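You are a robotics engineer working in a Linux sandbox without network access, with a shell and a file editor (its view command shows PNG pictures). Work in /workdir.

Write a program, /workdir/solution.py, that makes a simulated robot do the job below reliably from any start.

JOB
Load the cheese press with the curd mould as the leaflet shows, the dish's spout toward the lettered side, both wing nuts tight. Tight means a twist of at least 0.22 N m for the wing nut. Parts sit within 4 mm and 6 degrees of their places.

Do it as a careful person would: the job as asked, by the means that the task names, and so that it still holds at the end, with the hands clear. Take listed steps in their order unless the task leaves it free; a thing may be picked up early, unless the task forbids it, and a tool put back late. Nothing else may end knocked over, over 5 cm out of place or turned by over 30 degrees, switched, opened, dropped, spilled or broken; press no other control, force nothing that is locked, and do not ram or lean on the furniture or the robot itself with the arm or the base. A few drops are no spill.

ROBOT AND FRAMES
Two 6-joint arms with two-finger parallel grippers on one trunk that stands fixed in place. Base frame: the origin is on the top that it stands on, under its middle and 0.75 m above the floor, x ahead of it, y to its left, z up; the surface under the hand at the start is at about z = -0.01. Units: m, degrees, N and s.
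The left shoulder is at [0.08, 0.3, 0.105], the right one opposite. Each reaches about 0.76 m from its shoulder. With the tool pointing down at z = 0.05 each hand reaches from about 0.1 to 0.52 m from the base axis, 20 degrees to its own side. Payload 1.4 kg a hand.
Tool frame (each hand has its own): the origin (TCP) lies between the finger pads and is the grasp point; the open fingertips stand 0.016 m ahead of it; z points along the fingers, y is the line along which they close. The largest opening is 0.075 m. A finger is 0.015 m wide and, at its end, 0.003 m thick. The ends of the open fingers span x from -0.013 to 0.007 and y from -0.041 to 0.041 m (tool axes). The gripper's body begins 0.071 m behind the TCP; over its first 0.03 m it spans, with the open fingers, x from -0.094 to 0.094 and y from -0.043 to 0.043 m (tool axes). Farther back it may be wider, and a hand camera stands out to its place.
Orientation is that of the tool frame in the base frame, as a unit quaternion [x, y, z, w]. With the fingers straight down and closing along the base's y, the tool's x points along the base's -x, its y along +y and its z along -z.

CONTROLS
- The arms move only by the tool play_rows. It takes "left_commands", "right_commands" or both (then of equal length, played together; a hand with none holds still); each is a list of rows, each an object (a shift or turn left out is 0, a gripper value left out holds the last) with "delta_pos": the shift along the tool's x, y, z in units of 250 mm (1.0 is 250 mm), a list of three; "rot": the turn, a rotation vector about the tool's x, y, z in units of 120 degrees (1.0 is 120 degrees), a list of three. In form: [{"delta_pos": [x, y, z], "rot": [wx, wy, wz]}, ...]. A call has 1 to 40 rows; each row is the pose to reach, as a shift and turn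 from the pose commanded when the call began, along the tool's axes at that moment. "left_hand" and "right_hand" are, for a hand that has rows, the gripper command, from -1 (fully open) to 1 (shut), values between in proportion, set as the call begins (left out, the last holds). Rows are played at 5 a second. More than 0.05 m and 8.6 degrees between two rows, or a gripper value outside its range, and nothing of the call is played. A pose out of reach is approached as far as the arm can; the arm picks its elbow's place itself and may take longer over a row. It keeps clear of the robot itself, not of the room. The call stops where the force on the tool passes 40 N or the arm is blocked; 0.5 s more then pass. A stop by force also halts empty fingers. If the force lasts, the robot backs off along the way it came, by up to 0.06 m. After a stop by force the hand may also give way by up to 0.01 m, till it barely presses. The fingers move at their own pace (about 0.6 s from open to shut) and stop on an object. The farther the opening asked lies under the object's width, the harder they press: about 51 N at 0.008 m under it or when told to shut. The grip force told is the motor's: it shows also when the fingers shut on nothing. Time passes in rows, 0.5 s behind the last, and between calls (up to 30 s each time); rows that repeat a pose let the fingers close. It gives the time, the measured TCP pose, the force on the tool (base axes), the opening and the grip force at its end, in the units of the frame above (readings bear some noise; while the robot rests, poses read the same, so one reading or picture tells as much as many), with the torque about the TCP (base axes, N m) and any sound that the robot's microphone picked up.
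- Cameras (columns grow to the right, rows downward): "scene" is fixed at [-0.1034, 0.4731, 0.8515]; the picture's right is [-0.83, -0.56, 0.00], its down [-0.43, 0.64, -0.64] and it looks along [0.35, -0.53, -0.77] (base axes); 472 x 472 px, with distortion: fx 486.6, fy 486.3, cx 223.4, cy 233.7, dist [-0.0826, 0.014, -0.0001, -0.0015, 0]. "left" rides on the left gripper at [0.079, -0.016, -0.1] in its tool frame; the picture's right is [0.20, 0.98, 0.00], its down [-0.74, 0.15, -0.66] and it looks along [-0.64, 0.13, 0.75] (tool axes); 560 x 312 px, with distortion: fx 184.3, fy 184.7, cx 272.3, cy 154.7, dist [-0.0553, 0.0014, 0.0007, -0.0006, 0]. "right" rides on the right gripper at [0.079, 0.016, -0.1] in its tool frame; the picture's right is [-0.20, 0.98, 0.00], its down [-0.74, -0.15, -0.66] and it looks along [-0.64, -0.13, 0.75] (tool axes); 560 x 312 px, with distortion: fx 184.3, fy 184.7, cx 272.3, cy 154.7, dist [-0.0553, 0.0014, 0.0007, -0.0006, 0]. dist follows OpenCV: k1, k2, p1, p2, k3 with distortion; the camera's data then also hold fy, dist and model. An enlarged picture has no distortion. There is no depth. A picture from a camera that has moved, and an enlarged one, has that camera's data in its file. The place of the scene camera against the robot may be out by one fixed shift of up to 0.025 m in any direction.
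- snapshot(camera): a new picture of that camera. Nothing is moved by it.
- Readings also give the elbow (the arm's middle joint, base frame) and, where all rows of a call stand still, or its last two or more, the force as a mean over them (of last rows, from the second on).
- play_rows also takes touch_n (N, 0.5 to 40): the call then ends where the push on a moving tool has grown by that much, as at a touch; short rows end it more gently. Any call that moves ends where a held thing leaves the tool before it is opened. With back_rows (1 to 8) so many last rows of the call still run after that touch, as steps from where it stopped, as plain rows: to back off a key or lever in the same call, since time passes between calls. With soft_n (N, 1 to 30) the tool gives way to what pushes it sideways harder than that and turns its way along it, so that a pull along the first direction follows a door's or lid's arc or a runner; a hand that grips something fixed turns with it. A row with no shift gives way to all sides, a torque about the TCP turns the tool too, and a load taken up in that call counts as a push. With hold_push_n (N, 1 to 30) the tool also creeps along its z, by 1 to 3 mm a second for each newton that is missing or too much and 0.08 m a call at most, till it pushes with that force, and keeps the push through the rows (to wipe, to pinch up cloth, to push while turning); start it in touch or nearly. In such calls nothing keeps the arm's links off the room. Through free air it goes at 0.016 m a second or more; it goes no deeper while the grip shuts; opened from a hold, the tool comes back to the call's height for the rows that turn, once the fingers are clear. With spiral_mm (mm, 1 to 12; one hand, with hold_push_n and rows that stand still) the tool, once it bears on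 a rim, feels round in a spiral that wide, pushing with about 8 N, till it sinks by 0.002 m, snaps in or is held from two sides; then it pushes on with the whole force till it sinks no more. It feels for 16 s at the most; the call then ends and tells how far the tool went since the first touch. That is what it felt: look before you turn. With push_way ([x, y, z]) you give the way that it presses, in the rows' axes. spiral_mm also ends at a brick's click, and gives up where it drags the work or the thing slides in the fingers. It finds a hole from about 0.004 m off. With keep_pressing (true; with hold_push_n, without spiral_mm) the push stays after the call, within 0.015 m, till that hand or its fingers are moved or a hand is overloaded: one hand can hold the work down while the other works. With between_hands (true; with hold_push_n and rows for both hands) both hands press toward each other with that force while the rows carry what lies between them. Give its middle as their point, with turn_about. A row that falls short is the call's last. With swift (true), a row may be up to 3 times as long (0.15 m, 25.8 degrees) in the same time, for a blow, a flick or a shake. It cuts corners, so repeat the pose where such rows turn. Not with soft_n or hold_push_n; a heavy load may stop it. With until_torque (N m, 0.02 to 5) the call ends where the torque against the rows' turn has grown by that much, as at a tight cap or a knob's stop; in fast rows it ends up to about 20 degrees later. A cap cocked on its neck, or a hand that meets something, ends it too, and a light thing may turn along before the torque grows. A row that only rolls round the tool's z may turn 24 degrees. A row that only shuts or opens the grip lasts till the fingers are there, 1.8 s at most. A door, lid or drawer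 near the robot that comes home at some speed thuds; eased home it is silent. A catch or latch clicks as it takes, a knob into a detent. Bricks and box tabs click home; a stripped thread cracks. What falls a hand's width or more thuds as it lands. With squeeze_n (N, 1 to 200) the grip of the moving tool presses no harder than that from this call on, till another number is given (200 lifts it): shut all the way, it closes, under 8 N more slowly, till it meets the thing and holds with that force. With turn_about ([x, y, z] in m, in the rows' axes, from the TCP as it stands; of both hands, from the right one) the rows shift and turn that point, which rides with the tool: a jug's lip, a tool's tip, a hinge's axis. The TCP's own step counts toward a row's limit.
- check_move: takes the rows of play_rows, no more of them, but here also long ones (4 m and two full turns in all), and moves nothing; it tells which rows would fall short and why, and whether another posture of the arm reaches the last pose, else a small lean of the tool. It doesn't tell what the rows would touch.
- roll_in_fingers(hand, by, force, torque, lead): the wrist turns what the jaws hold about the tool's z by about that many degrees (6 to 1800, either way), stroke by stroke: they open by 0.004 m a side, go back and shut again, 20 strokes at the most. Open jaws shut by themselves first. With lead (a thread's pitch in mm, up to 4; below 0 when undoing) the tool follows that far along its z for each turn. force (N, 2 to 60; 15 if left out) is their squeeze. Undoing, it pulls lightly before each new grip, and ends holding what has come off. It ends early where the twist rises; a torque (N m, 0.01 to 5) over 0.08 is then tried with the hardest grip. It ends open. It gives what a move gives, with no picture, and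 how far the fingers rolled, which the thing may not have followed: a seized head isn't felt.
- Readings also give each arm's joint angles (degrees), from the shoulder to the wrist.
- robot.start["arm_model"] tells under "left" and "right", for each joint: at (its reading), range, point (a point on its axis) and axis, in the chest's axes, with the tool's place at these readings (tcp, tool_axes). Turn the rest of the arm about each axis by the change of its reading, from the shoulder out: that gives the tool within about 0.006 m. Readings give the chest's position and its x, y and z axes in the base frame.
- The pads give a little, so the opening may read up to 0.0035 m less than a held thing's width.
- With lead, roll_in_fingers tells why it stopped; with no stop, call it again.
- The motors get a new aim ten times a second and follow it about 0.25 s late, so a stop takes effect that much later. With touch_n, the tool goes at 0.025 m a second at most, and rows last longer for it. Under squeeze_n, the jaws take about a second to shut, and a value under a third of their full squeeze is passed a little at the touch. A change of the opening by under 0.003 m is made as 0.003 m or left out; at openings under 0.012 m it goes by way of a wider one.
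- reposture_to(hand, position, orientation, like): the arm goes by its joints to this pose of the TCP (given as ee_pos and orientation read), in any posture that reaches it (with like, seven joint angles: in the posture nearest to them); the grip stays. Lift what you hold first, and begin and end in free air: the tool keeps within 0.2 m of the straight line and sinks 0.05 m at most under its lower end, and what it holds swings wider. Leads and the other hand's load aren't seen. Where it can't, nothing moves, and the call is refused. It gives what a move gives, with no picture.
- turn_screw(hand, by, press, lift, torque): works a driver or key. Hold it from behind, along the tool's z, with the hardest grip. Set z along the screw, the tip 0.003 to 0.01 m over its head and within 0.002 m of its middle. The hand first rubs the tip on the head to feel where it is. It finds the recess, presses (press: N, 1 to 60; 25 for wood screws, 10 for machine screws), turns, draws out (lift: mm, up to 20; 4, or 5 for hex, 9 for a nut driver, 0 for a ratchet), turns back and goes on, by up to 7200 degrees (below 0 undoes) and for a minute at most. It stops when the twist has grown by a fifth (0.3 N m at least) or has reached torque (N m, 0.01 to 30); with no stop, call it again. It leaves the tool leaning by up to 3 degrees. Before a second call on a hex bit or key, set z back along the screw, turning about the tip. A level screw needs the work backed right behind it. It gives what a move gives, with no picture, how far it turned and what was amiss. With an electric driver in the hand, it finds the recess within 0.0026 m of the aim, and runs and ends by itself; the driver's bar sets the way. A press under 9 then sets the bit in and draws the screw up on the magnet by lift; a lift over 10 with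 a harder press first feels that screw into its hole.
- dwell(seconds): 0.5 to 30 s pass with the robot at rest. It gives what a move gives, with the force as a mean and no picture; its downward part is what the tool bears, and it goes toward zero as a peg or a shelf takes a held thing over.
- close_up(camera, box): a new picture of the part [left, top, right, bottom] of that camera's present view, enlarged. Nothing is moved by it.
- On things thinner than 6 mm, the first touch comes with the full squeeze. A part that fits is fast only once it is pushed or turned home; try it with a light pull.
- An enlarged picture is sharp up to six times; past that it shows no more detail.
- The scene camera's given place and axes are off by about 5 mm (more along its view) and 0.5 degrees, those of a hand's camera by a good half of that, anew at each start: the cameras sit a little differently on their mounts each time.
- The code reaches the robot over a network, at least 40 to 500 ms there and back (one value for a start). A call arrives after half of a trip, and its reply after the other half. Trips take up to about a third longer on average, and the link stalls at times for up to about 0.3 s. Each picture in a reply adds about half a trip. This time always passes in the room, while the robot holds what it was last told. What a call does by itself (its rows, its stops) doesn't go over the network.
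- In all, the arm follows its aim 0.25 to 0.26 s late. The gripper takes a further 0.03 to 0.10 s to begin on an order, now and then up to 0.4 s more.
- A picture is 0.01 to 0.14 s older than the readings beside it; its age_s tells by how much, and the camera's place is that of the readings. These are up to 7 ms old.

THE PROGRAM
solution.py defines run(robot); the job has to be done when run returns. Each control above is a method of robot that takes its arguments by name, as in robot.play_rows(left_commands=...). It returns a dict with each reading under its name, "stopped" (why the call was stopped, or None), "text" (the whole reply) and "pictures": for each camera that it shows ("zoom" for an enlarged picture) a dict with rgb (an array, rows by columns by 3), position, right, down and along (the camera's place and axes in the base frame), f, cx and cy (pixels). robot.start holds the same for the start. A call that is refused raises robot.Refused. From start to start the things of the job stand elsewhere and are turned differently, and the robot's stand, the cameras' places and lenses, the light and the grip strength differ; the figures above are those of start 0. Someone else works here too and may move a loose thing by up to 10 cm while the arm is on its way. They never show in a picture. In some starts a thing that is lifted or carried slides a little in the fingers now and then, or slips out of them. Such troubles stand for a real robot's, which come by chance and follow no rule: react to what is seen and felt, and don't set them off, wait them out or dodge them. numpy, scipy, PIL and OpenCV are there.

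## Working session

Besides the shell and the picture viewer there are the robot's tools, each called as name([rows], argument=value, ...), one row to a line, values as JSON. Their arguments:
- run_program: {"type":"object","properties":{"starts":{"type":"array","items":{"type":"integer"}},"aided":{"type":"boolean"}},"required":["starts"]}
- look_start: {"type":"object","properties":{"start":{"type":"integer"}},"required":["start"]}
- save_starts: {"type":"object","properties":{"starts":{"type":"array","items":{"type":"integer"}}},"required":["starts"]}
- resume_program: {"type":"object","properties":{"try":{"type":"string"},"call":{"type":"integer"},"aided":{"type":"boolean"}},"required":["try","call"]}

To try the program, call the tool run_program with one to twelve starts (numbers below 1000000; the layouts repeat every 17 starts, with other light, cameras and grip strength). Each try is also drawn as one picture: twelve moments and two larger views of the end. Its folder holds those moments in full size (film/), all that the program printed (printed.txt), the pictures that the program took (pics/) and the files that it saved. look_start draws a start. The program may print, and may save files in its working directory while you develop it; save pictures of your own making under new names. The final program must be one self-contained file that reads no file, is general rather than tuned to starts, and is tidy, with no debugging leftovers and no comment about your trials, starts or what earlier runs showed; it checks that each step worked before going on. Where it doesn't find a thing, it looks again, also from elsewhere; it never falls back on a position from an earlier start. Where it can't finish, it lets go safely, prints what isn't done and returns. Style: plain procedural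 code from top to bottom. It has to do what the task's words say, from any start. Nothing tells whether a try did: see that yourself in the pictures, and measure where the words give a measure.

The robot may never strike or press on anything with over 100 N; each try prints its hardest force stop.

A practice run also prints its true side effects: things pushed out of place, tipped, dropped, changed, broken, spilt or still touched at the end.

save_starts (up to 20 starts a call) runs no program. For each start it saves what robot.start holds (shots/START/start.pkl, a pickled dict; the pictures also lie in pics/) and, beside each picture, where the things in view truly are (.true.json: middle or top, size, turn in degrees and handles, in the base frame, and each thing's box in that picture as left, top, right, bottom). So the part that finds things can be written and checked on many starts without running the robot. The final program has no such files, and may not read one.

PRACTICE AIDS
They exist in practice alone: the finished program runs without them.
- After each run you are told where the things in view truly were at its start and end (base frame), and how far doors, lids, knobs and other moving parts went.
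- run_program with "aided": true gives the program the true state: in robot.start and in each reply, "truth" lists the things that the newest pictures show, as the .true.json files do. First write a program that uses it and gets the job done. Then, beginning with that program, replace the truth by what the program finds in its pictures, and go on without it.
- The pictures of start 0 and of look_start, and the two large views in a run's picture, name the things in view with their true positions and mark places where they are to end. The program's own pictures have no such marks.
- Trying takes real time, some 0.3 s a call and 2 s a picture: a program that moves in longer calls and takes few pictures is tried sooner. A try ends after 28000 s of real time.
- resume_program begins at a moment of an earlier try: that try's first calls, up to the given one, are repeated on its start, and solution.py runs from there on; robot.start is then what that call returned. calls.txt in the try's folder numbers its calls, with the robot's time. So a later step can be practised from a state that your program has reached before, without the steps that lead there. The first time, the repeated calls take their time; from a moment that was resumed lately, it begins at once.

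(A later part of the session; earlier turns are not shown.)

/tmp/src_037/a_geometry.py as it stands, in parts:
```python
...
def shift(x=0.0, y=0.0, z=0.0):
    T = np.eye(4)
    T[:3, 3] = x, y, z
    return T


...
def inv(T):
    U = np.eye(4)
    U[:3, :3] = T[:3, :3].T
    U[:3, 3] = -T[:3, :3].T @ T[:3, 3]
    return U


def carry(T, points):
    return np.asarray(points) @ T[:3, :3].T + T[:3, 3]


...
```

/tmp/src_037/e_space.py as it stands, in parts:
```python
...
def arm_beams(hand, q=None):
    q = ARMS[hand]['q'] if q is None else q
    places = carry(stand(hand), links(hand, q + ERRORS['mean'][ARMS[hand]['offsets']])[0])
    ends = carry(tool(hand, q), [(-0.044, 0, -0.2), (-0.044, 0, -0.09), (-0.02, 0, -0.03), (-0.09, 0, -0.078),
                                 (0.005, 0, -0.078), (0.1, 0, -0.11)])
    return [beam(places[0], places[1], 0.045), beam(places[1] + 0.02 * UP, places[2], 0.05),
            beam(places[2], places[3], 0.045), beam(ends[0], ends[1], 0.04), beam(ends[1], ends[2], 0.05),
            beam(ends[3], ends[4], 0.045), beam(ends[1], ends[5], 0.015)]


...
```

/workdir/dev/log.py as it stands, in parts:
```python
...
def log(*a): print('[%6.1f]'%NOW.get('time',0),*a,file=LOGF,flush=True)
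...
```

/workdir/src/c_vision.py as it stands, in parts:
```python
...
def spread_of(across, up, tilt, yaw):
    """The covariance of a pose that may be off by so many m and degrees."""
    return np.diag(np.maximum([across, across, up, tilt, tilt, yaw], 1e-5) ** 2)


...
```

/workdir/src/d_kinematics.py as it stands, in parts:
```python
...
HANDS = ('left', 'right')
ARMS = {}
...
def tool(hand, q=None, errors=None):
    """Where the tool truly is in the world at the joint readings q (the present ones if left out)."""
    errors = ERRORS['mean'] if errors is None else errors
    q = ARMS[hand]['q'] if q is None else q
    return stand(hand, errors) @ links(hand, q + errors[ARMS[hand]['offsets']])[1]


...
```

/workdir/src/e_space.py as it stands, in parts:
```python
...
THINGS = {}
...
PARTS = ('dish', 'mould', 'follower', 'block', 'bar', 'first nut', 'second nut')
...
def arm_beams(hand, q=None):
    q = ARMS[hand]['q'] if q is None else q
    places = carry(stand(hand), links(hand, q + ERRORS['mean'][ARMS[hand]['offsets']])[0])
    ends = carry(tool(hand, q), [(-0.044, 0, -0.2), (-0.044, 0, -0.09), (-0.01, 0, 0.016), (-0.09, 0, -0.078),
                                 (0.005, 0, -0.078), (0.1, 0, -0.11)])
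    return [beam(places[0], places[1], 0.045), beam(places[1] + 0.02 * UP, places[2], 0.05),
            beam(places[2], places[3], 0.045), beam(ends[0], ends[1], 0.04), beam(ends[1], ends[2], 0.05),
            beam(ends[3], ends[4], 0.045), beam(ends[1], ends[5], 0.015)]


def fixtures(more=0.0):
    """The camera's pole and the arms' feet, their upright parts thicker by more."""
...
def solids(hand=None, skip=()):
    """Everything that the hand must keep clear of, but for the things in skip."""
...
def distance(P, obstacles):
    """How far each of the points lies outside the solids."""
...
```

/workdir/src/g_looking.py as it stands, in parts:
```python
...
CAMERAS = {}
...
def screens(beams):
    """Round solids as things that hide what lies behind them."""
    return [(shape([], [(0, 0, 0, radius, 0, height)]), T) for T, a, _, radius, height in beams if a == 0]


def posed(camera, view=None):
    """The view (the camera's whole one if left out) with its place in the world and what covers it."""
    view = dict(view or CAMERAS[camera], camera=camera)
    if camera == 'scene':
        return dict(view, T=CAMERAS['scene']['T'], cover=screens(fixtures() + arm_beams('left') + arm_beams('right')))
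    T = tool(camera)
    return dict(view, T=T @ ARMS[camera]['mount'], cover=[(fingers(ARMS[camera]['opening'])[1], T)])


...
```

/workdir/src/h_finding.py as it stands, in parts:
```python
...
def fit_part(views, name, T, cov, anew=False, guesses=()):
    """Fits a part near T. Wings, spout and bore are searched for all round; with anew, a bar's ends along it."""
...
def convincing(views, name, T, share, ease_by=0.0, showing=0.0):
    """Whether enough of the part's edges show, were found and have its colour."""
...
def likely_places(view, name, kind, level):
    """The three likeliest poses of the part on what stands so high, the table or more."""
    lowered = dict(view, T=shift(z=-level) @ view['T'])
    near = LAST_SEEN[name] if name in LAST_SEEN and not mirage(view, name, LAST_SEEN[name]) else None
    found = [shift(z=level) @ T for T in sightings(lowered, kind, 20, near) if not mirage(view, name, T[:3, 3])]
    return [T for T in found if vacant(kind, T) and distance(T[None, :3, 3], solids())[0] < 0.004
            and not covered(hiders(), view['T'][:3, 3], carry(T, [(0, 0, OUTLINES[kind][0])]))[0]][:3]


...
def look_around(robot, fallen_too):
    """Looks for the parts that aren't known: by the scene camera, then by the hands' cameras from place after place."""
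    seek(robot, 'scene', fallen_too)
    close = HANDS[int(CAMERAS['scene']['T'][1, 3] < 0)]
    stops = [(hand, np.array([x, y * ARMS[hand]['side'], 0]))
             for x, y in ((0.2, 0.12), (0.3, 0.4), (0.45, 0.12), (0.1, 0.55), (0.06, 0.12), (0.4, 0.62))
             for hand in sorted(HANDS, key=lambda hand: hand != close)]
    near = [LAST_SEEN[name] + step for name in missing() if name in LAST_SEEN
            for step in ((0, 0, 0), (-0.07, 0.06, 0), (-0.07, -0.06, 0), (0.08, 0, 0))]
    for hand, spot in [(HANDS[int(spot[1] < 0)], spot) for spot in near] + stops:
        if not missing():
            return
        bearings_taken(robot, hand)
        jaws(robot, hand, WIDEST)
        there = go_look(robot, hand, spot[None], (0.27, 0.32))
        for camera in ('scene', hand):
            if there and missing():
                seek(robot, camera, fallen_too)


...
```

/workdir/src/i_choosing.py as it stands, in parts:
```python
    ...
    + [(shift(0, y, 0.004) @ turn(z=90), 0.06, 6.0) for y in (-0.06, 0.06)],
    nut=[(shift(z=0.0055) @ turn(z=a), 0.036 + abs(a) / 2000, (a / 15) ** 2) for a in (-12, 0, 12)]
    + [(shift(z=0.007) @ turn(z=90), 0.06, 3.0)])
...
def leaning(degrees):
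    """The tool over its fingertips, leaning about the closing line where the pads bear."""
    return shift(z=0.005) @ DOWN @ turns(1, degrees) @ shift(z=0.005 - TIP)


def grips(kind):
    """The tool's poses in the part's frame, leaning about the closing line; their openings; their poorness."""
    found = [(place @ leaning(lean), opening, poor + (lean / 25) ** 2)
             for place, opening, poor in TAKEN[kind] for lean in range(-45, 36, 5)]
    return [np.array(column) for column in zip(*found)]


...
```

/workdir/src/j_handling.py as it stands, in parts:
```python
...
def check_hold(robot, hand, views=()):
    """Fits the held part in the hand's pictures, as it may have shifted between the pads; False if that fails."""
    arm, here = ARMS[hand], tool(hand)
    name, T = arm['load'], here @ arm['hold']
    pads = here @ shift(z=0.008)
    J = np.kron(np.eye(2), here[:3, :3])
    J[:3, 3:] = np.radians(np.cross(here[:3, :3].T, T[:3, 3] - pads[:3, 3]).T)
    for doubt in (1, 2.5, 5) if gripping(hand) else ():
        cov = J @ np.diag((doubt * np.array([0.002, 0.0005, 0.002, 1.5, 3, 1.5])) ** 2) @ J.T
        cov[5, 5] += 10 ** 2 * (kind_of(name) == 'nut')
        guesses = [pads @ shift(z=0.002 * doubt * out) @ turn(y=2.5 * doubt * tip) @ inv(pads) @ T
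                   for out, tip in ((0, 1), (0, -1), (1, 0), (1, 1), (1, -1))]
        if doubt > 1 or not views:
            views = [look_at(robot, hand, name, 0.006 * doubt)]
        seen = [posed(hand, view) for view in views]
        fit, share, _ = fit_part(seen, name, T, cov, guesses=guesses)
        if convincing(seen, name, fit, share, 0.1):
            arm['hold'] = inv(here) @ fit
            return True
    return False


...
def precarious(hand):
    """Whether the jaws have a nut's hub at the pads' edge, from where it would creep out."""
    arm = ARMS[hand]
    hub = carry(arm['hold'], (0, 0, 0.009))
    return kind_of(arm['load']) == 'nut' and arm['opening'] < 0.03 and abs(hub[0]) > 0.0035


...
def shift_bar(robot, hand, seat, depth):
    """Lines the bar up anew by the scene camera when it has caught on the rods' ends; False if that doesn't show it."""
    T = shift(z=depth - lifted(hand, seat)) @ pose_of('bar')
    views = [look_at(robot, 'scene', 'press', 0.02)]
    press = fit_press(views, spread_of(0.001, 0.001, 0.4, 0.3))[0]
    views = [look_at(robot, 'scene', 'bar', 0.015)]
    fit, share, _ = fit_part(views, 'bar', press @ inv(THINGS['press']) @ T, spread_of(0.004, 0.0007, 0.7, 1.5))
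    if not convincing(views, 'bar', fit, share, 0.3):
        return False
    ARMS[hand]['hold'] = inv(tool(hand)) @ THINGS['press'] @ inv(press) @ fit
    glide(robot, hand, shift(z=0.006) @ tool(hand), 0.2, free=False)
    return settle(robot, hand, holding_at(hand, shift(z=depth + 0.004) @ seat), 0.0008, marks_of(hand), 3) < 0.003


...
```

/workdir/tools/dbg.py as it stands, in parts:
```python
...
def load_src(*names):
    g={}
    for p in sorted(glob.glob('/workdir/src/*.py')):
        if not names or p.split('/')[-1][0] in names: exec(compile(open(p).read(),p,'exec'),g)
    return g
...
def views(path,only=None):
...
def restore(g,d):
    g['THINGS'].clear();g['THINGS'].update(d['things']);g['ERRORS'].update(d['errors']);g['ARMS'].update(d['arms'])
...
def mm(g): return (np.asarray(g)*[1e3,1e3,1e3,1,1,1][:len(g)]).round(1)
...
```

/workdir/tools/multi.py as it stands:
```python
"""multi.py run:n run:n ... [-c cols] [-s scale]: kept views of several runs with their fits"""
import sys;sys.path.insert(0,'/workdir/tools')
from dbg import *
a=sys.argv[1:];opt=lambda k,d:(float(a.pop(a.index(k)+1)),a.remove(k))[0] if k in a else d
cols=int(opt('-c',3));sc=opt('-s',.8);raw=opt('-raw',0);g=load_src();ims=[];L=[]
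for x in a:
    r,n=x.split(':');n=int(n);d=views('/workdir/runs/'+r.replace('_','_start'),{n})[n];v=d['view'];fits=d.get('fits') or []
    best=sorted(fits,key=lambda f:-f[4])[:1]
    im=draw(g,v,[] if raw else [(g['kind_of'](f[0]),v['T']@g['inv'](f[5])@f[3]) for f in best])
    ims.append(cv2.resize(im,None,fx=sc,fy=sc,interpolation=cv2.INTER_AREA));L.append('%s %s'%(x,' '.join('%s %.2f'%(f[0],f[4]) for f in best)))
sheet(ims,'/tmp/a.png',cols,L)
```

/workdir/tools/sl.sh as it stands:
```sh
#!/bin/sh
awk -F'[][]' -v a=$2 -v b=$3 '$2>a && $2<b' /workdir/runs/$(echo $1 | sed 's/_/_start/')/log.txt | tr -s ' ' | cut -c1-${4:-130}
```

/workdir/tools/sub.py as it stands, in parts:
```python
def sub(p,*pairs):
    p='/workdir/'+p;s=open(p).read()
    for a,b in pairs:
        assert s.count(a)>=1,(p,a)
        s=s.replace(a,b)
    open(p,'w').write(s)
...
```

View /tmp/a.png

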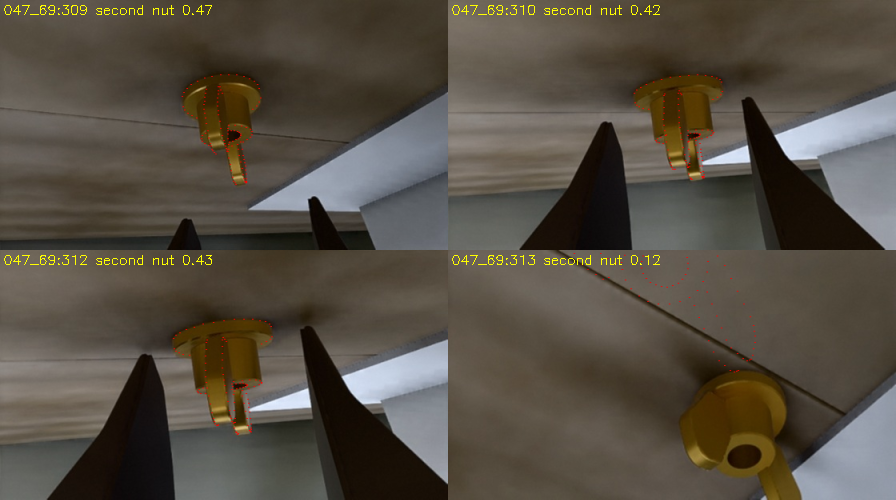

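```bash
cd /workdir && grep -n -A14 "def wing_edges" src/b_shapes.py; grep -n "nut=" -A4 src/b_shapes.py; cat > /tmp/nutg.py <<'E'
import re,glob
R=[]
for f in sorted(glob.glob('/workdir/runs/0[34]*_*/log.txt')):
    run=f.split('/')[-2]
    if int(run[:3])<33: continue
    b=None;ops=[];hold=None
    for l in open(f):
        m=re.search(r'best_grip \w+ nut ([\d.]+) \w+ b(-?\d+) o(\d+)',l)
        if m: b=(int(m[2]),int(m[3]));ops=[];hold=None;st=None
        m=re.search(r'settle \w+ off [\d.]+ (\[.*\])',l)
        if m and not ops: st=m[1]
        m=re.search(r'jaws \w+ 0.000 -> ([\d.]+)',l)
        if m: ops.append(round(float(m[1])*1e3,1))
        m=re.search(r'fit_part .* nut share ([\d.]+) step (\[.*\])',l)
        if m and ops: hold=m[2]
        m=re.search(r'take \w+ nut (\w+)',l)
        if m and b and ops: R.append((b,run,m[1],ops,' '.join(st.split()[:4]),' '.join((hold or '').split())));b=None
R.sort()
from collections import Counter
c=Counter((r[0][0],r[2]=='True' and len(r[3])==1) for r in R)
for b in sorted({k[0] for k in c}): print(b,c[b,True],c[b,False])
for r in R:
    if r[2]!='True' or len(r[3])>1 or r[0][0]<=-35: print(r)
E
python3 /tmp/nutg.py
```

```text
45:def wing_edges():
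46-    edges = []
47-    for s in (1, -1):
48-        for (r0, z0), (r1, z1) in zip(WING, WING[1:]):
49-            out = unit(np.array([s * (z1 - z0), 0, r0 - r1]))
50-            edges += [line((s * r0, y, z0), (s * r1, y, z1), out, pitch=0.002) for y in (0.0018, -0.0018)]
51-    return edges
52-
53-
54-def rod_end(y):
55-    return np.vstack([tube((0, y, 0.15), (0, y, 0.168), 0.004, pitch=0.002), ring(0.003, ROD_TOP, light=-1, y=y, n=24),
56-                      ring(0.004, ROD_TOP - 0.001, -1, y=y, n=24)])
57-
58-
59-def board_edges():
101:    nut=shape(
102-        [ring(0.0042, 0.013, light=1, n=24), ring(0.0078, 0.013, light=-1, n=24), ring(0.012, 0.002, -1, n=32),
103-         ring(0.012, 0.0, 1, n=32)] + wing_edges(),
104-        [(0, 0, 0, 0.0076, 0, 0.0127), (0, 0, 0, 0.0117, 0, 0.0017)],
105-        [np.array([(s * r, y, z) for y in (-0.0016, 0.0016) for r, z in 0.97 * WING + 0.0004]) for s in (1, -1)]))
-45 1 5
-40 4 2
-35 3 1
-30 8 6
-25 19 18
-20 14 21
-15 13 11
-10 1 4
15 6 0
20 2 0
((-45, 36), '036_start35', 'True', [14.6, 13.8, 20.9, 13.7], '[ 0. -0. 0.3', '[ 0.2 0.2 0.1 0.3 -1.1 0.3]')
((-45, 36), '037_start52', 'False', [22.6, 2.9], '[-0.6 -0. -2.3 -0.2', '[-0.3 0.4 0.3 -0. 0. 0. ]')
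((-45, 36), '037_start52', 'True', [14.6, 13.8, 13.9, 13.9], '[ 0.1 1. -0.4', '[ 0.8 0.2 0.2 -0.7 0.5 0.4]')
((-45, 36), '047_start69', 'False', [0.0], '[-0.8 -0.1 -1.8 -0.1', '')
((-45, 36), '047_start86', 'True', [14.6, 13.7, 13.7, 13.7], '[ 0.1 0.1 -0.1', '[-0.4 -0.2 0. -0.2 0.1 0.1]')
((-45, 36), '047_start90', 'True', [14.6], '[ 0.2 0.6 0.5', '[ 0.5 -0.7 -0.2 -1.5 -0.5 0. ]')
((-40, 36), '047_start90', 'False', [2.8], '[ 0.1 0.1 -1.8', '')
((-40, 42), '036_start39', 'True', [14.3], '[ 0.6 0.4 1.4', '[ 0.1 -0.1 -0.1 -1.7 0.5 0.8]')
((-40, 42), '046_start80', 'False', [2.9], '[-0.7 1.4 -1.2 0.4', '')
((-40, 60), '036_start50', 'True', [42.2], '[ 0. -0.5 0.2', '[-0.3 0.4 0. -1. 0.8 -0.8]')
((-40, 60), '046_start67', 'True', [42.1], '[-0.3 0.3 -0.4 0.', '[ 0.1 0.8 -0.1 -0.7 0.8 -1.4]')
((-40, 60), '047_start84', 'True', [42.0], '[-0.8 0.6 -0. -0.', '[-0.4 0.8 0. -0.1 0.6 -1.2]')
((-35, 42), '034_start45', 'True', [20.7, 14.1, 13.9, 14.1], '[ 0.3 -0.5 0.3', '[ 0. 0.3 0.3 -2.7 0.7 10.2]')
((-35, 42), '036_start46', 'True', [14.3], '[-0.2 -0.2 0.2 -0.1', '[ 1.3 0.1 0.2 0.3 -0.4 0.4]')
((-35, 42), '037_start56', 'True', [14.0], '[ 0.1 -0.3 0.7', '[ 0.7 -0.7 0.3 -1.5 -1.2 -6.9]')
((-35, 42), '046_start73', 'True', [14.3], '[ 0.1 -0.5 0.6', '[ 0.1 -0.3 -0.1 -1.1 -0.8 0.1]')
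((-30, 36), '036_start45', 'False', [3.1], '[ 0.2 -0. -1.5', '')
((-30, 42), '036_start39', 'True', [14.3, 13.9, 13.9, 13.6], '[-0.3 -0.8 0.2 -0.1', '[-0.4 1. -0.1 0.2 0.1 -0.1]')
((-30, 42), '037_start56', 'True', [14.4, 14.0, 13.7, 13.7], '[-0.2 -0.3 0.9 0.1', '[-0.6 0.5 0.1 0.2 0. -0.4]')
((-30, 42), '046_start73', 'True', [20.8, 13.9], '[-0.7 -0.3 -1.4 0.2', '[-1.1 0.6 0.4 0.2 0.4 4.8]')
((-30, 42), '046_start80', 'False', [13.8], '[-0.4 -0.5 -1.5 0.', '[-4.5 -4.8 2.1 5.4 -2.8 2.2]')
((-30, 42), '047_start90', 'True', [20.8, 13.8], '[-0.2 1.1 -0.9 0.2', '[-1. 0.4 0.1 -0.2 -0.3 -0.8]')
((-25, 36), '034_start31', 'True', [14.5, 20.8, 13.9, 13.9], '[ 0.4 -0.1 1.', '[ 5. 4. 0.6 -0. -0.1 -5.9]')
((-25, 36), '034_start49', 'True', [22.6, 14.0, 14.1, 14.2], '[ 0.4 0.7 0.', '[-0.1 0.1 0. -0.6 0.3 0. ]')
((-25, 36), '036_start40', 'False', [16.1], '[ 0.3 -0.3 -0.', '[ -8.5 4.5 4.9 4.1 15.6 -24.5]')
((-25, 36), '036_start43', 'True', [14.7, 13.8, 20.6, 13.9], '[ 1. -0.1 0.', '[-0.3 0. -0.3 -0.5 -0.9 0.1]')
((-25, 36), '036_start48', 'True', [14.7, 13.9, 13.9, 13.8], '[ 0.1 0.6 0.1', '[ 0.7 0.5 0.2 -0.1 -0.1 -0. ]')
((-25, 36), '036_start50', 'True', [14.6, 14.1, 14.1, 14.1], '[-0.2 -0.7 -0.2 0.', '[ 0.4 0. -0.1 -0.2 1.2 -0.7]')
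((-25, 36), '037_start36', 'True', [14.6, 13.9, 13.9, 13.9], '[ 0.5 0.5 -0.1', '[ 0.5 -0.4 -0.3 0.5 0.4 0.1]')
((-25, 36), '037_start51', 'True', [20.7, 13.8], '[-0.2 -0.1 -1.8 -0.1', '[ 0.1 -0.3 -0. -0.2 0. 0.1]')
((-25, 36), '037_start53', 'True', [14.6, 13.9, 13.9, 13.9], '[ 0.9 -0. 0.1', '[ 1.2 -1. 0.1 0.2 0.1 -6.3]')
((-25, 36), '037_start60', 'True', [22.6, 14.0, 13.7, 21.1, 14.0], '[-0.6 -0.2 -1.6 0.', '[ -1.2 0.5 2.2 0.4 -0.9 -19.6]')
((-25, 36), '046_start67', 'True', [14.6, 14.0, 20.5, 13.8], '[ 0.7 -0.6 0.6', '[0.3 0.1 0.1 0. 0.5 0.2]')
((-25, 36), '046_start75', 'True', [22.6, 14.8], '[-1. -0.5 -2.4 0.1', '[ 0.7 -1.5 2.2 -0. 0.2 -0.8]')
((-25, 36), '046_start77', 'True', [14.7, 14.0, 20.5, 13.8], '[ 0.5 -0.4 -0.1', '[-0. -0.2 -0. -0.5 -0.2 -0.1]')
((-25, 36), '046_start80', 'True', [14.8, 14.3, 13.8, 13.8], '[ 0.1 -0.3 1.', '[ 0.4 0.2 -0.1 0.2 1. 0.3]')
((-25, 36), '047_start83', 'True', [14.8, 14.0, 20.9, 14.0], '[-0.3 -0. 0.1 0.1', '[ 1.8 1.8 1.1 0.2 0.4 -1.8]')
((-25, 36), '047_start84', 'True', [14.6, 14.0, 14.0, 14.0], '[-1. -0.2 0.8 -0.2', '[ 0.5 0.1 0.1 -0.3 0.7 0.2]')
((-25, 36), '047_start87', 'True', [14.5, 14.0, 20.7, 13.8], '[-0.4 0. -0.3 -0.1', '[ 1.2 -1.3 0. 0.2 0.3 -7.8]')
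((-25, 36), '047_start91', 'True', [20.6, 13.9], '[ 0.5 0.7 -1.3', '[ 0.1 -0.2 -0.2 0.4 0.4 0.2]')
((-20, 36), '034_start21', 'True', [22.6, 14.1, 14.1, 13.9], '[-0.2 0.1 -0.5 0.', '[ 0. -0. -0.2 0.4 0.2 -0.1]')
((-20, 36), '034_start42', 'True', [14.6, 13.9, 20.9, 13.9], '[-0.4 0.2 -0.5 -0.', '[ 7. 2.6 3.6 -0.9 -0.7 1.6]')
((-20, 36), '034_start44', 'True', [14.7, 21.0, 14.1, 20.7], '[ 0.5 0.4 1.1', '[-0.2 0.3 -0. 0.8 0.8 0.1]')
((-20, 36), '034_start47', 'True', [21.1, 13.9, 21.1, 13.9, 13.9], '[ 0.4 0. -0.8', '[ 1.5 2. 0.1 -0.2 0.2 -19.2]')
((-20, 36), '036_start37', 'True', [14.9, 14.0, 14.0, 13.8], '[-0.2 -0.1 0.3 0.1', '[ 0.1 -0. -0.2 0. 0. 0. ]')
((-20, 36), '036_start38', 'True', [14.8, 20.6, 14.0, 20.6], '[-0.5 0.1 -0.9 -0.', '[-0.2 -0. 0.2 0.4 0.9 0.3]')
((-20, 36), '036_start46', 'False', [20.9, 21.1], '[ 0.1 0.7 -1.3', '[ 3. -1.7 0.5 0.1 0.1 -19.6]')
((-20, 36), '036_start46', 'True', [14.6, 13.8, 13.9, 13.8], '[ 0.1 0.9 0.8', '[ 0.1 -0.1 0.2 -0.2 0. 0. ]')
((-20, 36), '036_start47', 'True', [15.0, 20.7, 13.9, 20.7], '[ 0.9 0.4 0.7', '[ 0.2 -0.1 -0.2 0.7 1.4 0.1]')
((-20, 36), '037_start54', 'True', [14.9, 13.9, 13.9, 13.9], '[-0.6 -0.2 0.5 0.', '[ 0. -0.2 -0. 0.1 -0.2 -0. ]')
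((-20, 36), '037_start55', 'True', [14.8, 13.9, 13.9, 13.8], '[ 0.7 0.2 1.1', '[-0.1 0.1 0.1 0.5 0.5 -0.1]')
((-20, 36), '037_start59', 'True', [14.8, 13.9, 13.9, 13.7], '[ 0.1 -0.4 -0.', '[ 0. 0.1 0.5 -0.3 0.9 0. ]')
((-20, 36), '046_start73', 'True', [14.6, 13.9, 13.9, 13.9], '[ 0.9 0.2 -0.9', '[ 0.9 -0.8 0.8 0.6 -0.4 -1. ]')
((-20, 36), '046_start76', 'True', [14.8, 13.9, 13.9, 13.9], '[ 0. -0.1 -1.', '[ 0.7 0.4 0.4 -0.3 1.2 -2. ]')
((-20, 36), '046_start78', 'True', [14.7, 14.1, 14.1, 13.8], '[-0.1 0.2 0.1 -0.2', '[ 0. 0.1 -0.1 1. 1.3 0.1]')
((-20, 36), '046_start81', 'True', [14.8, 20.9, 14.0, 14.0], '[ 0.1 0.1 -0.1', '[ 0.2 0.2 -0. -0. 0.6 -0.4]')
((-20, 36), '047_start80', 'True', [14.8, 13.8, 14.0, 13.8], '[-0.2 -0.7 0.9 -0.1', '[-0. 0.3 -0. 0.2 0.6 -0. ]')
((-20, 36), '047_start88', 'True', [14.9, 13.8, 13.8, 13.8], '[ 0.5 -1.5 1.8', '[ 0.3 0.2 0.1 0.3 -0.5 0.1]')
((-20, 36), '047_start89', 'False', [14.6], '[-0.6 0.2 -1.4 0.1', '[ 4.9 -3.1 2.8 -0.2 -0.4 9.2]')
((-20, 36), '047_start90', 'True', [14.6, 13.8, 14.0, 14.0], '[ 0.6 -0.4 0.3', '[ 0.8 0.2 0. -0. 0.4 0.7]')
((-20, 42), '047_start89', 'True', [14.4, 13.9, 14.1, 13.9], '[-0.5 0.3 0.1 0.1', '[-0.1 -0. 0.4 -0.2 0.8 -1.9]')
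((-15, 36), '034_start28', 'True', [14.7, 14.2, 14.0, 14.2], '[-0.2 0.2 -0.3 0.', '[ 0. 0.7 0.8 -0.4 0.3 0. ]')
((-15, 36), '034_start41', 'True', [22.7, 14.0, 14.0, 14.0], '[-0.1 0.4 -1.1 0.2', '[-0.1 0. -0. -0.4 1.6 -0.3]')
((-15, 36), '037_start51', 'True', [14.9, 13.9, 13.9, 13.9], '[ 0.9 0.6 -0.', '[-0. -0.2 0.5 -0.3 0.4 0.1]')
((-15, 36), '047_start85', 'True', [14.8, 14.0, 14.1, 13.9], '[-0. -0.3 -0.7 -0.1', '[ 0.1 -0.4 0.3 -0.2 0.1 0.1]')
((-15, 36), '047_start88', 'True', [14.9, 42.1], '[ 0.3 0.2 0.1', '[0. 0.4 0.3 1. 0.2 0.2]')
((-15, 42), '036_start40', 'True', [14.3, 14.0, 14.0, 14.0], '[-0.5 -0.3 -0.3 0.', '[ 0.4 0.7 -0.6 -0.9 -0. -0.4]')
((-15, 42), '037_start57', 'True', [14.4, 14.0, 14.0, 20.8], '[ 0.2 -0.1 0.5', '[ 0.1 0.2 -0.3 -1.2 -0.5 -0.5]')
((-15, 42), '046_start74', 'True', [14.3, 14.0, 14.0, 14.0], '[ 0.1 -1.1 0.2', '[ 0.2 -0.2 0.1 -1.1 0.2 -2.1]')
((-15, 42), '047_start91', 'True', [13.9, 13.9, 13.9, 13.9], '[ 0.4 -0.6 -1.2', '[ 0.7 0.9 -0. -0.7 -0.2 -9.6]')
((-15, 60), '037_start45', 'True', [42.1, 14.1, 13.9, 13.9], '[ 0.9 -0.7 0.2', '[-0.1 -0.1 -0.4 0.7 -0.3 0.1]')
((-15, 60), '046_start79', 'True', [42.0, 14.1, 13.9, 13.9], '[-0.6 0. 1.5 -0.1', '[-0.1 -0.1 -0.5 0.7 0.1 0.3]')
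((-10, 36), '034_start34', 'True', [21.0, 13.9, 14.1, 13.9], '[ 0.9 -0.3 -0.', '[ 0. 1.7 0.5 -1. -0.5 -20.6]')
((-10, 60), '037_start58', 'True', [42.1, 14.0, 14.0, 14.0], '[ 1. 0.1 0.2', '[ 0.9 0.6 -0.8 0.3 -0.1 0.4]')
((-10, 60), '046_start75', 'True', [42.1, 20.7, 14.0, 14.0], '[-0.4 0.3 -0.5 -0.1', '[ 0.5 0.7 -0.5 0.4 0.3 0.5]')
((-10, 60), '047_start92', 'True', [42.2, 20.8, 13.9, 13.9], '[-0. 0.3 1. 0.1', '[ 0.4 0.7 -0.3 0.6 -0.1 0.5]')
```

```bash
cd /workdir && python3 - <<'E'
import sys; sys.path.insert(0,'tools')
from sub import *
sub('src/i_choosing.py',
("nut=[(shift(z=0.0055)","nut=[(shift(z=0.006)"),
("""    found = [(place @ leaning(lean), opening, poor + (lean / 25) ** 2)
""","""    rise = 0.001 / 30 if kind == 'nut' else 0  # per degree, so that the tips' corners clear the flange
    found = [(shift(z=rise * abs(lean)) @ place @ leaning(lean), opening, poor + (lean / 25) ** 2)
"""))
sub('src/j_handling.py',("hub = carry(arm['hold'], (0, 0, 0.009))","hub = carry(arm['hold'], (0, 0, 0.011))"))
sub('src/h_finding.py',("distance(T[None, :3, 3], solids())[0] < 0.004","distance(T[None, :3, 3], solids(skip=PARTS[5:]))[0] < 0.004"),
("(0.06, 0.12), (0.4, 0.62))","(0.06, 0.12), (0.4, 0.62), (0.58, 0.02))"))
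E
tools/sl.sh 047_80 560 990 170 | grep -E "check_hold|sink|shift_bar|TROUBLE|best_grip|stir|sight_press|lookout"
```

```text
[ 577.8] check_hold True part [ -27.5 -395.6 39.4] y-75.9 t0.2
[ 577.8] lookout [42. -0.6 -0. 2.3 -1.9 -0. ]
[ 585.0] check_hold True part [ 41.2 2.1 199.9] y0.5 t3.1
[ 585.0] sight_press True [-0.1 0. 0.3 -1.5 0.9 1. ]
[ 585.0] lookout [42.3 19.4 -0. 3.1 -2.5 -0. ]
[ 588.7] check_hold True part [ 41.1 20.6 191.7] y-0.1 t3.9
[ 588.7] sight_press True [-0.3 0.3 -0.2 -1.4 0.5 1.3]
[ 601.6] check_hold False part [ 1.2 0.3 182.6] y-0.0 t0.2
[ 601.6] TROUBLE the bar has slipped
[ 609.9] check_hold True part [ -27.1 -394. 75.3] y-75.8 t0.7
[ 617.9] best_grip bar 3.7 right b-30 o60
[ 630.8] check_hold True part [ -25.9 -393.3 39.5] y-75.3 t0.3
[ 630.8] lookout [42. -0.6 -0. 2.3 -1.9 0. ]
[ 638.1] check_hold True part [ 39.6 -0.9 199.9] y0.2 t3.1
[ 638.1] sight_press True [-1. -0. -0.5 -0.9 -0.2 0.3]
[ 638.1] lookout [42.3 19.4 -0. 3.1 -2.5 -0. ]
[ 641.1] check_hold True part [ 43.8 20.2 193. ] y-0.2 t4.4
[ 641.1] sight_press True [-0.7 -0. -0.5 -0.9 0.2 0.7]
[ 654.2] check_hold True part [ 0.4 -0.4 181.8] y-0.1 t0.0
[ 654.2] sight_press True [-0.6 0.2 -0.8 -0.8 0.4 0.8]
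[ 659.8] check_hold True part [ 0.5 0. 173.8] y-0.1 t0.2
[ 659.8] sight_press True [-0.5 0.3 -1. -0.6 0.4 0.8]
[ 672.9] stir [-0.8 -1.6 31.3 0.6 -0.3 0.1] F[-4. -4. -5.]
[ 686.2] stir [ 0. -0.7 30.9 0.5 -0.3 0.1] F[-3. -1. -3.]
[ 686.2] sink False lifted 31.7 of 27
[ 686.2] shift_bar False [ 0. -0.7 173.9] y0.1 t0.6 [('press bar', [0.293, 0.058, 0.175], 89.0)]
[ 689.6] lookout [42. -0.6 -0. 2.3 -1.9 -0. ]
[ 691.4] check_hold True part [ 43.6 -2.3 206.7] y-0.1 t3.8
[ 691.4] sight_press True [-0.5 0.2 -1. -0.7 0.1 0.3]
[ 691.4] lookout [42.3 19.4 -0. 3.1 -2.5 -0. ]
[ 694.4] check_hold True part [ 39.6 20.4 194.3] y0.4 t3.9
[ 694.4] sight_press True [-0.8 0.2 -0.9 -0.6 0.2 0.4]
[ 707.9] check_hold True part [ -0.4 0.3 181.5] y0.1 t0.3
[ 722.5] check_hold True part [ -0.9 -0.8 175.9] y0.2 t0.3
[ 737.1] check_hold True part [ 0.4 -0.1 178. ] y-0.2 t0.4
[ 752.1] check_hold True part [ -0.4 1.5 173.3] y0.0 t0.1
[ 757.2] check_hold True part [ 0.5 0.1 173.5] y0.1 t0.1
[ 770.1] stir [ 0.8 -1.9 29.1 0.8 -0.1 -0.3] F[-2. -0. -1.]
[ 783.4] stir [ 0.6 -4.1 22.8 -0.8 0.4 -0.7] F[ 0. -0. -1.]
[ 788.1] sink False lifted 18.8 of 27
[ 788.1] shift_bar False [ -0.1 -3.3 161.8] y-0.5 t0.2 [('press bar', [0.293, 0.056, 0.165], 88.0)]
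[ 792.1] lookout [42. -0.6 0. 2.3 -1.9 -0. ]
[ 793.6] check_hold True part [ 42. -4.7 205.9] y-0.6 t2.7
[ 793.6] sight_press True [-0.4 -0.1 -0.7 -0.9 0.5 0.4]
[ 793.6] lookout [42. -0.6 0. -0. 0. -0. ]
[ 796.7] check_hold True part [ 42.3 -2.3 184.8] y-0.1 t1.4
[ 796.7] sight_press True [-0.4 -0. -0.7 -0.8 0.4 0.2]
[ 810.3] check_hold True part [ -0.8 -1.2 181.9] y0.2 t0.0
[ 810.3] sight_press True [-0.5 -0. -0.6 -0.8 0.5 0.6]
[ 820.6] check_hold True part [ -0.2 -0.4 174.1] y0.0 t0.3
[ 820.6] sight_press True [-0.6 0.1 -0.9 -0.6 0.6 0.6]
[ 835.7] check_hold True part [ -1.2 -1.2 175.9] y0.0 t0.1
[ 835.7] sight_press True [-0.5 0.2 -1. -0.5 0.5 0.7]
[ 845.8] check_hold True part [ -0.2 -0.2 173.7] y0.1 t0.1
[ 845.8] sight_press True [-0.5 0.2 -1.1 -0.4 0.5 0.7]
[ 859.0] stir [ 4.8 4.7 27.8 1.6 -0.6 -0.1] F[-2. -2. -1.]
[ 872.1] stir [ 4. 5.4 28.2 1.8 -0.7 0.2] F[-3. -2. -1.]
[ 872.1] sink False lifted 31.1 of 27
[ 889.2] shift_bar True [ -0.1 -2.1 174.4] y-0.0 t0.2 [('press bar', [0.293, 0.053, 0.18], 88.0)]
[ 906.6] stir [ 2. -0.9 19.8 0.3 -0.5 0.3] F[-2. -1. -3.]
[ 911.4] sink True lifted 17.5 of 27
[ 925.8] sight_press True [-0.4 0.1 -0.6 -1. 0.4 0.5]
[ 925.8] best_grip first nut 6.4 right b-40 o36
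[ 925.8] best_grip second nut 3.7 left b-30 o42
[ 925.8] best_grip first nut 3.6 left b-30 o42
[ 925.8] best_grip second nut 2.1 right b-20 o36
[ 925.8] best_grip first nut 3.6 left b-30 o42
[ 982.1] check_hold True part [-241.2 23.4 38.6] y67.5 t0.2
[ 982.1] lookout [-0. 0. -0. 0. 0. 0.]
```

```bash
cd /workdir && tools/sl.sh 047_80 584 690 170 | grep -E "fit_p"; 
```

```text
[ 585.0] fit_part #116,117 bar share 0.64 step [-0. -0.7 -0. 0. -0.3 0.1]
[ 585.0] fit_press #118,116,117 press share 0.45 step [-1.7 10.7 2.6 1.3 -0. -0. ]
[ 585.0] fit_press #118,116,117 press share 0.45 step [-0.1 0.1 -0.2 0. 0. -0. ]
[ 588.7] fit_part #119,120 bar share 0.63 step [ 0. -0.8 0.1 0.1 -0.1 -0. ]
[ 588.7] fit_press #121,119,120 press share 0.43 step [ 2.1 -1.9 1.8 -0.4 -0.3 0.3]
[ 601.6] fit_part #122 bar share 0.58 step [ 0.1 -0.2 -0.2 0. 0.1 -0. ]
[ 601.6] fit_part #123 bar share 0.57 step [ 0. -1. -0.1 0.1 0.2 0. ]
[ 601.6] fit_part #124 bar share 0.56 step [-0.1 -2. -0. 0.2 0.5 0.1]
[ 609.9] fit_part #125 bar share 0.69 step [-0.1 -0.1 -0.2 0.1 0. -0. ]
[ 621.3] fit_part #126 bar share 0.85 step [ 0.2 -1.7 -2.8 -0.2 0.3 -0.6]
[ 621.3] fit_part #127 bar share 0.86 step [ 1.9 -0.2 0. -0. -0. 0. ]
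[ 624.0] fit_part #128 bar share 0.77 step [-1.7 1.2 -0.7 0. 0.4 0.3]
[ 626.7] fit_part #129 bar share 0.70 step [ 0.4 -0.1 -0. 0. 0.1 -0. ]
[ 630.8] fit_part #130 bar share 0.65 step [-0.3 -0. 0. -0.2 -0.3 0.3]
[ 638.1] fit_part #131,132 bar share 0.65 step [ 0. -0.3 0. -0. -0.1 0. ]
[ 638.1] fit_press #133,131,132 press share 0.43 step [-2. 3.1 1.8 0.3 -0.1 -0.6]
[ 641.1] fit_part #134,135 bar share 0.65 step [ 0. -0.6 -0. 0. -0. -0.1]
[ 641.1] fit_press #136,134,135 press share 0.46 step [1.2 0.6 0.2 0.3 0. 0.3]
[ 654.2] fit_part #137 bar share 0.58 step [ 0.1 -0.1 -0.2 0.1 0.1 -0. ]
[ 654.2] fit_press #138,137 press share 0.60 step [-0.1 -0.7 0.2 0.1 0.1 0. ]
[ 659.8] fit_part #139 bar share 0.63 step [-0. 0.1 0. 0. 0.1 0. ]
[ 659.8] fit_press #140,139 press share 0.60 step [ 0.7 -0.3 0.2 0.2 0. -0.1]
[ 686.2] fit_press #141 press share 0.50 step [ 0. 0.2 -0.4 -0.4 -0.1 -0.1]
[ 686.2] fit_part #142 bar share 0.73 step [ 0.4 5.2 0.1 0.1 -0. 0.2]
```

```bash
cd /workdir && python3 tools/multi.py 047_80:122 047_80:133 047_80:136 047_80:138 047_80:139 047_80:140 047_80:141 047_80:142 -c 3 -s 1
```

```text
(no output)
```

View /tmp/a.png

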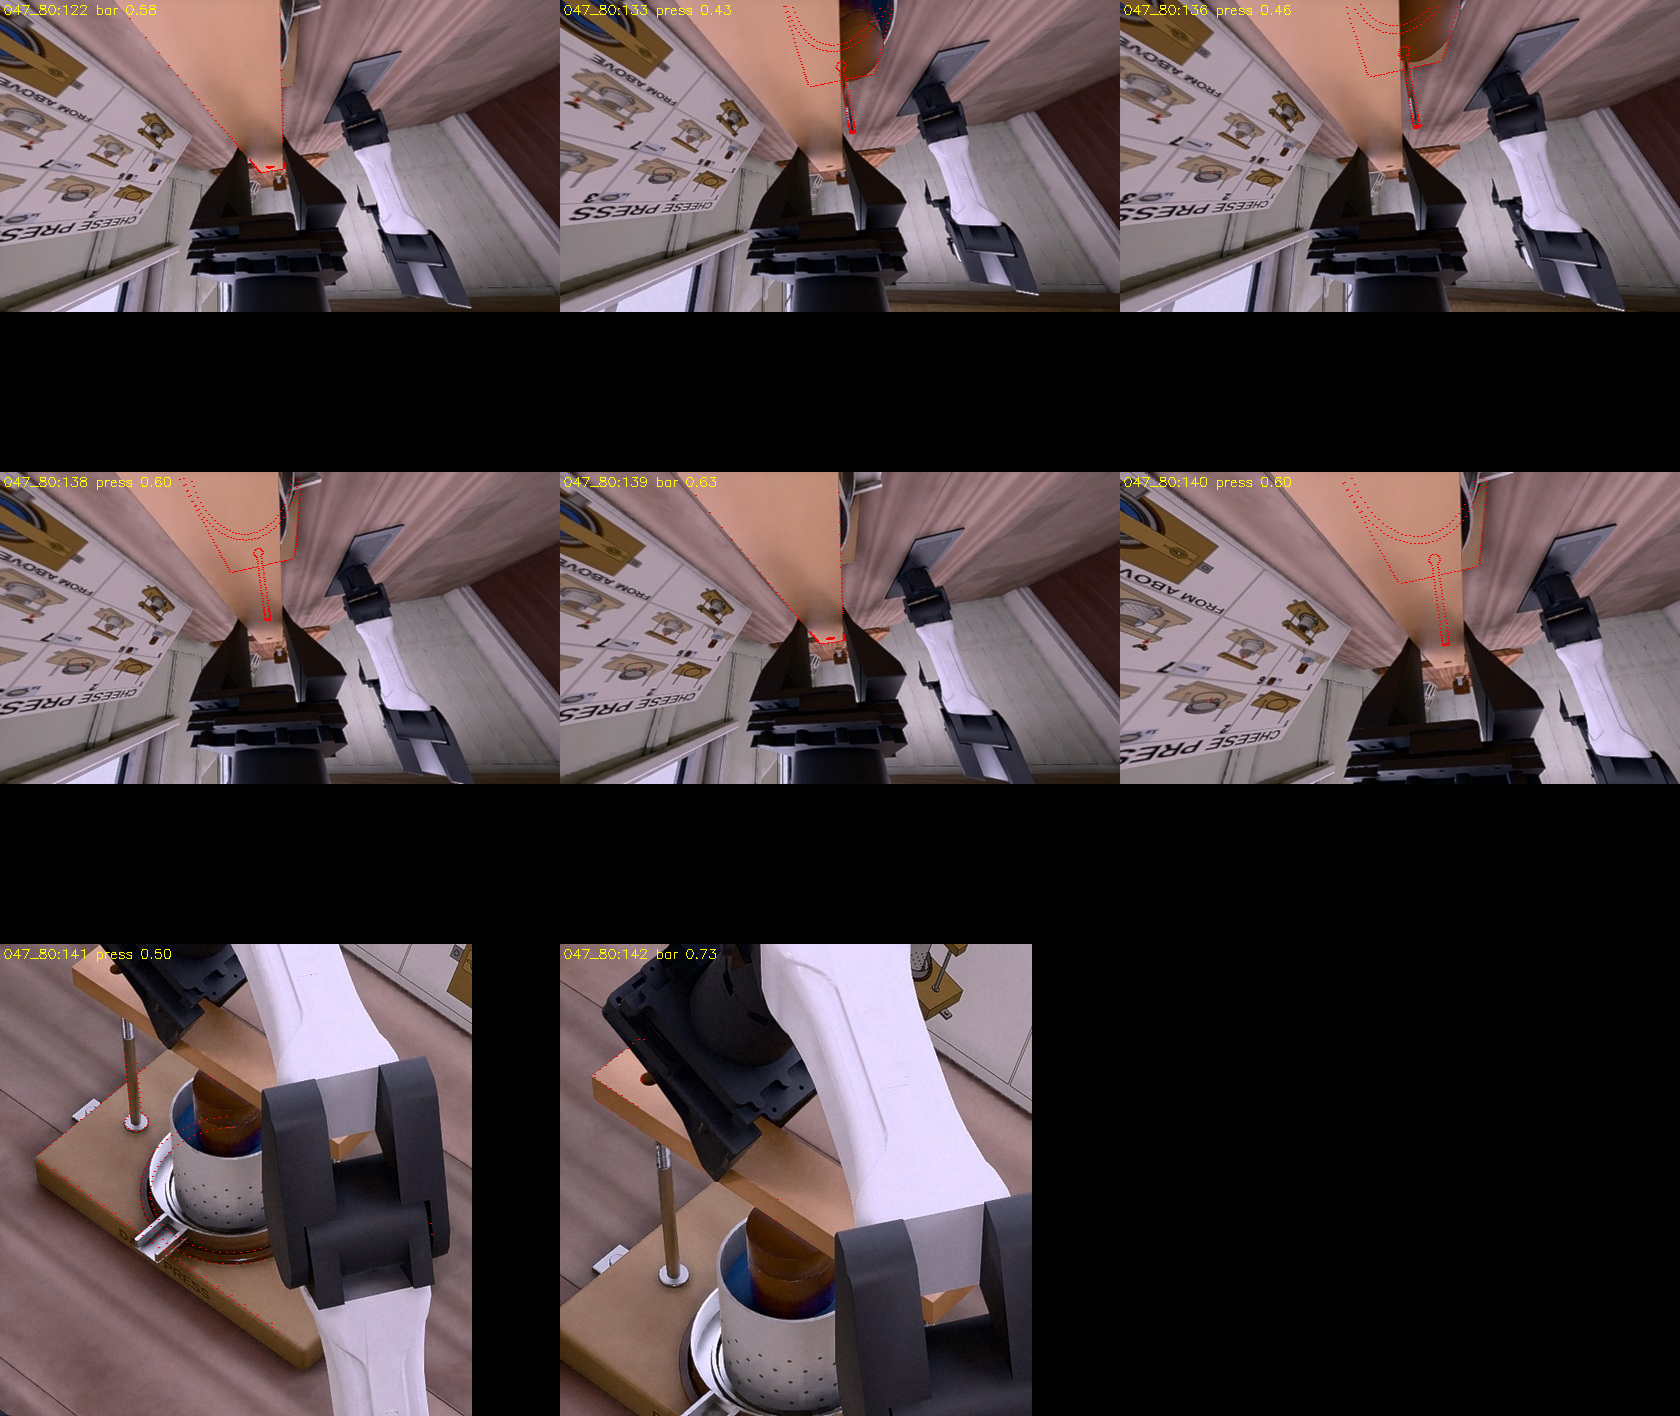

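```bash
cd /workdir && python3 - <<'E'
import sys; sys.path.insert(0,'tools')
from sub import *
sub('src/e_space.py',("(-0.01, 0, 0.016), (-0.09","(-0.02, 0, -0.03), (-0.09"))
sub('src/g_looking.py',("""        return dict(view, T=CAMERAS['scene']['T'], cover=screens(fixtures() + arm_beams('left') + arm_beams('right')))
""","""        idle_fingers = [(tool(hand) @ shift(-0.01, 0, -0.03), 0, 0, 0.05, 0.05) for hand in HANDS if ARMS[hand]['parked']]
        cover = screens(fixtures() + arm_beams('left') + arm_beams('right') + idle_fingers)
        return dict(view, T=CAMERAS['scene']['T'], cover=cover)
""".replace('idle_fingers','idle_jaws')))
sub('src/j_handling.py',("if convincing(seen, name, fit, share, 0.1):","if convincing(seen, name, fit, share, 0.2 if name == 'bar' else 0.1):"),
("""    fit, share, _ = fit_part(views, 'bar', press @ inv(THINGS['press']) @ T, spread_of(0.004, 0.0007, 0.7, 1.5))
    if not convincing(views, 'bar', fit, share, 0.3):
""","""    cov = spread_of(0.004, 0.0007, 0.7, 1.5)
    fit, share, info = fit_part(views, 'bar', press @ inv(THINGS['press']) @ T, cov)
    if share < 0.38 or np.trace(np.linalg.inv(np.linalg.inv(cov) + info)[:2, :2]) > 0.002 ** 2:
"""))
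E
cat > /tmp/sb.py <<'E'
import sys,glob,re; sys.path.insert(0,'tools')
from dbg import *
g=load_src()
for f in sorted(glob.glob('runs/0[34][4-9]_*/log.txt')):
    L=open(f).read().split('\n')
    ks=[(int(re.search(r'#(\d+)',L[k-1] if 'fit_part' in L[k-1] else next(x for x in L[k::-1] if 'fit_part' in x))[1]),l) for k,l in enumerate(L) if 'shift_bar' in l]
    if not ks: continue
    V=views(f[:-8],[k for k,_ in ks])
    for k,l in ks:
        d=V[k];restore(g,d);name,T,cov,fit,share,vT=d['fits'][-1]
        g['CAMERAS']['scene']=dict(T=vT)
        v=g['posed']('scene',d['view'])
        fit2,sh,info=g['fit_part']([v],'bar',T,cov)
        print(f[5:-8],k,round(share,2),round(sh,2),mm(g['gap'](T,fit2)),np.sqrt(np.diag(np.linalg.inv(np.linalg.inv(cov)+info))[:2])*1e3,len(g['traced'](v,g['SHAPES']['bar'],fit2,g['hiders']('bar'))[0]),l.split('shift_bar')[1][:7])
E
python3 /tmp/sb.py; tools/sl.sh 047_88 585 605 170 | grep -E "fit_p|observe"; tools/sl.sh 047_92 128 135 170 | grep -E "fit_p|observe";  tools/sl.sh 047_89 1355 1375 170 | grep -E "fit_p|observe|check_h|jaws"
```

```text
034_start31 115 0.71 0.68 [ 1.3  5.6  0.2 -0.6  0.6  0.6] [0.5596 1.7186] 110  True [
034_start34 114 0.81 0.8 [-1.2  2.7 -0.2 -1.4  0.4  0.3] [0.4292 0.5543] 141  True [
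034_start42 115 0.77 0.75 [ 1.8 10.5  0.4  0.3 -0.1  0.5] [0.7029 1.1619] 122  True [
034_start42 127 0.76 0.75 [-2.   4.2  0.  -0.  -0.   0. ] [0.7017 1.1633] 121  True [
034_start47 111 0.63 0.63 [-0.3  2.4  0.  -0.1  0.1  0.1] [0.9913 0.8948] 52  True [
034_start49 147 0.79 0.78 [ 1.4 10.5  0.4  0.7 -0.2 -0.1] [0.8113 1.4326] 94  True [
036_start47 119 0.68 0.68 [-1.4  4.5  0.1  0.1  0.2 -0. ] [0.7798 0.9011] 59  True [
036_start48 109 0.81 0.8 [-0.5  4.5 -0.  -2.   0.3  0.2] [0.4021 0.4378] 158  True [
037_start36 118 0.76 0.75 [ 0.6 -3.1 -0.5  1.1  1.  -0.4] [0.243  1.4562] 132  True [
037_start51 108 0.76 0.75 [-0.3  1.4  0.1 -2.   0.1 -0.2] [0.6125 0.4844] 176  True [
037_start58 122 0.82 0.8 [-1.2  3.8 -0.1 -1.   0.4  0.2] [0.416  0.3669] 132  True [
046_start76 119 0.72 0.7 [-0.7  5.   0.  -0.   0.4 -0.1] [0.6663 1.1047] 133  False 
046_start78 113 0.77 0.76 [-0.6  3.7 -0.1 -1.2  0.4  0.1] [0.3548 0.5433] 133  True [
046_start80 126 0.68 0.66 [-0.2  3.3  0.1 -0.1 -0.   0.6] [0.5442 0.8599] 64  True [
046_start81 115 0.66 0.65 [ 0.5  3.   0.  -0.6  0.   0.7] [0.6675 0.7619] 70  True [
047_start80 142 0.73 0.67 [ 0.5  5.2  0.1  0.1 -0.1  0.2] [0.5463 0.8642] 62  False 
047_start80 156 0.69 0.61 [-6.8 -6.5 -0.3 -0.8 -0.3  2.3] [0.5575 0.8806] 57  False 
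047_start80 172 0.73 0.7 [ 1.   5.8  0.1 -0.2 -0.   1. ] [0.542  0.8326] 66  True [
047_start83 123 0.73 0.72 [-1.2  4.3 -0.  -0.1  0.2  0.2] [0.4014 0.3668] 89  True [
[ 590.6] fit_press #126,125 press share 0.53 step [ 0.7 -1.3 1. 0.3 -0.1 -0.6]
[ 590.6] fit_part #125 bar share 0.57 step [0.1 0.9 1.2 0. 0.1 0.9]
[ 590.6] observe bar False [ 0.1 -0.9 143. ] y179.7 t0.0
[ 590.6] fit_part #125 bar share 0.57 step [ 0.2 0.4 1. -0. 0.1 0.6]
[ 590.6] observe bar False [ 0. 0. 143.] y180.0 t0.0
[ 590.6] fit_part #125 bar share 0.62 step [-0.4 -0. 0.8 -0.7 -1.3 0.5]
[ 590.6] observe bar True [ -0.2 -0.9 146.3] y-179.8 t1.7
[ 601.0] fit_part #127 bar share 0.64 step [-0.2 0.3 -0.3 0.2 -1.3 -0.1]
[ 601.0] observe bar True [ -0.5 -0.7 146. ] y-180.0 t2.8
[ 601.0] fit_part #128 bar share 0.68 step [-0. -0.2 -0.3 0. -0.9 -0. ]
[ 601.0] observe bar True [ -0.6 -0.9 145.8] y-180.0 t3.7
[ 603.5] fit_part #129 bar share 0.72 step [-0.2 2.3 -1.8 0.6 1. 0.5]
[ 603.5] observe bar True [ -0.4 0.6 144.9] y-179.6 t2.8
[ 132.8] fit_press #24,23 press share 0.50 step [-0.5 -0.4 0. -0.1 0.1 -0.2]
[ 132.8] fit_part #23 dish share 0.60 step [-0.3 0.2 1.6 -0.2 0.8 -0. ]
[ 132.8] observe dish True [-0.6 0.6 30. ] y-179.9 t0.8
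[1364.4] fit_part #289 second nut share 0.63 step [ 0.1 -0.3 0.4 0.1 -0.1 -0. ]
[1364.4] observe second nut True [ 71.2 -334.9 0.1] y-40.4 t0.0
[1366.2] jaws right 0.000 -> 0.0146 50N call 604
[1368.6] fit_part #290 second nut share 0.61 step [ 4.9 -3.1 2.8 -0.2 -0.4 9.2]
[1368.6] check_hold True part [ 73.8 -335.9 32.7] y-31.1 t1.1
[1372.3] jaws right 0.036 -> 0.0355 0N call 608
```

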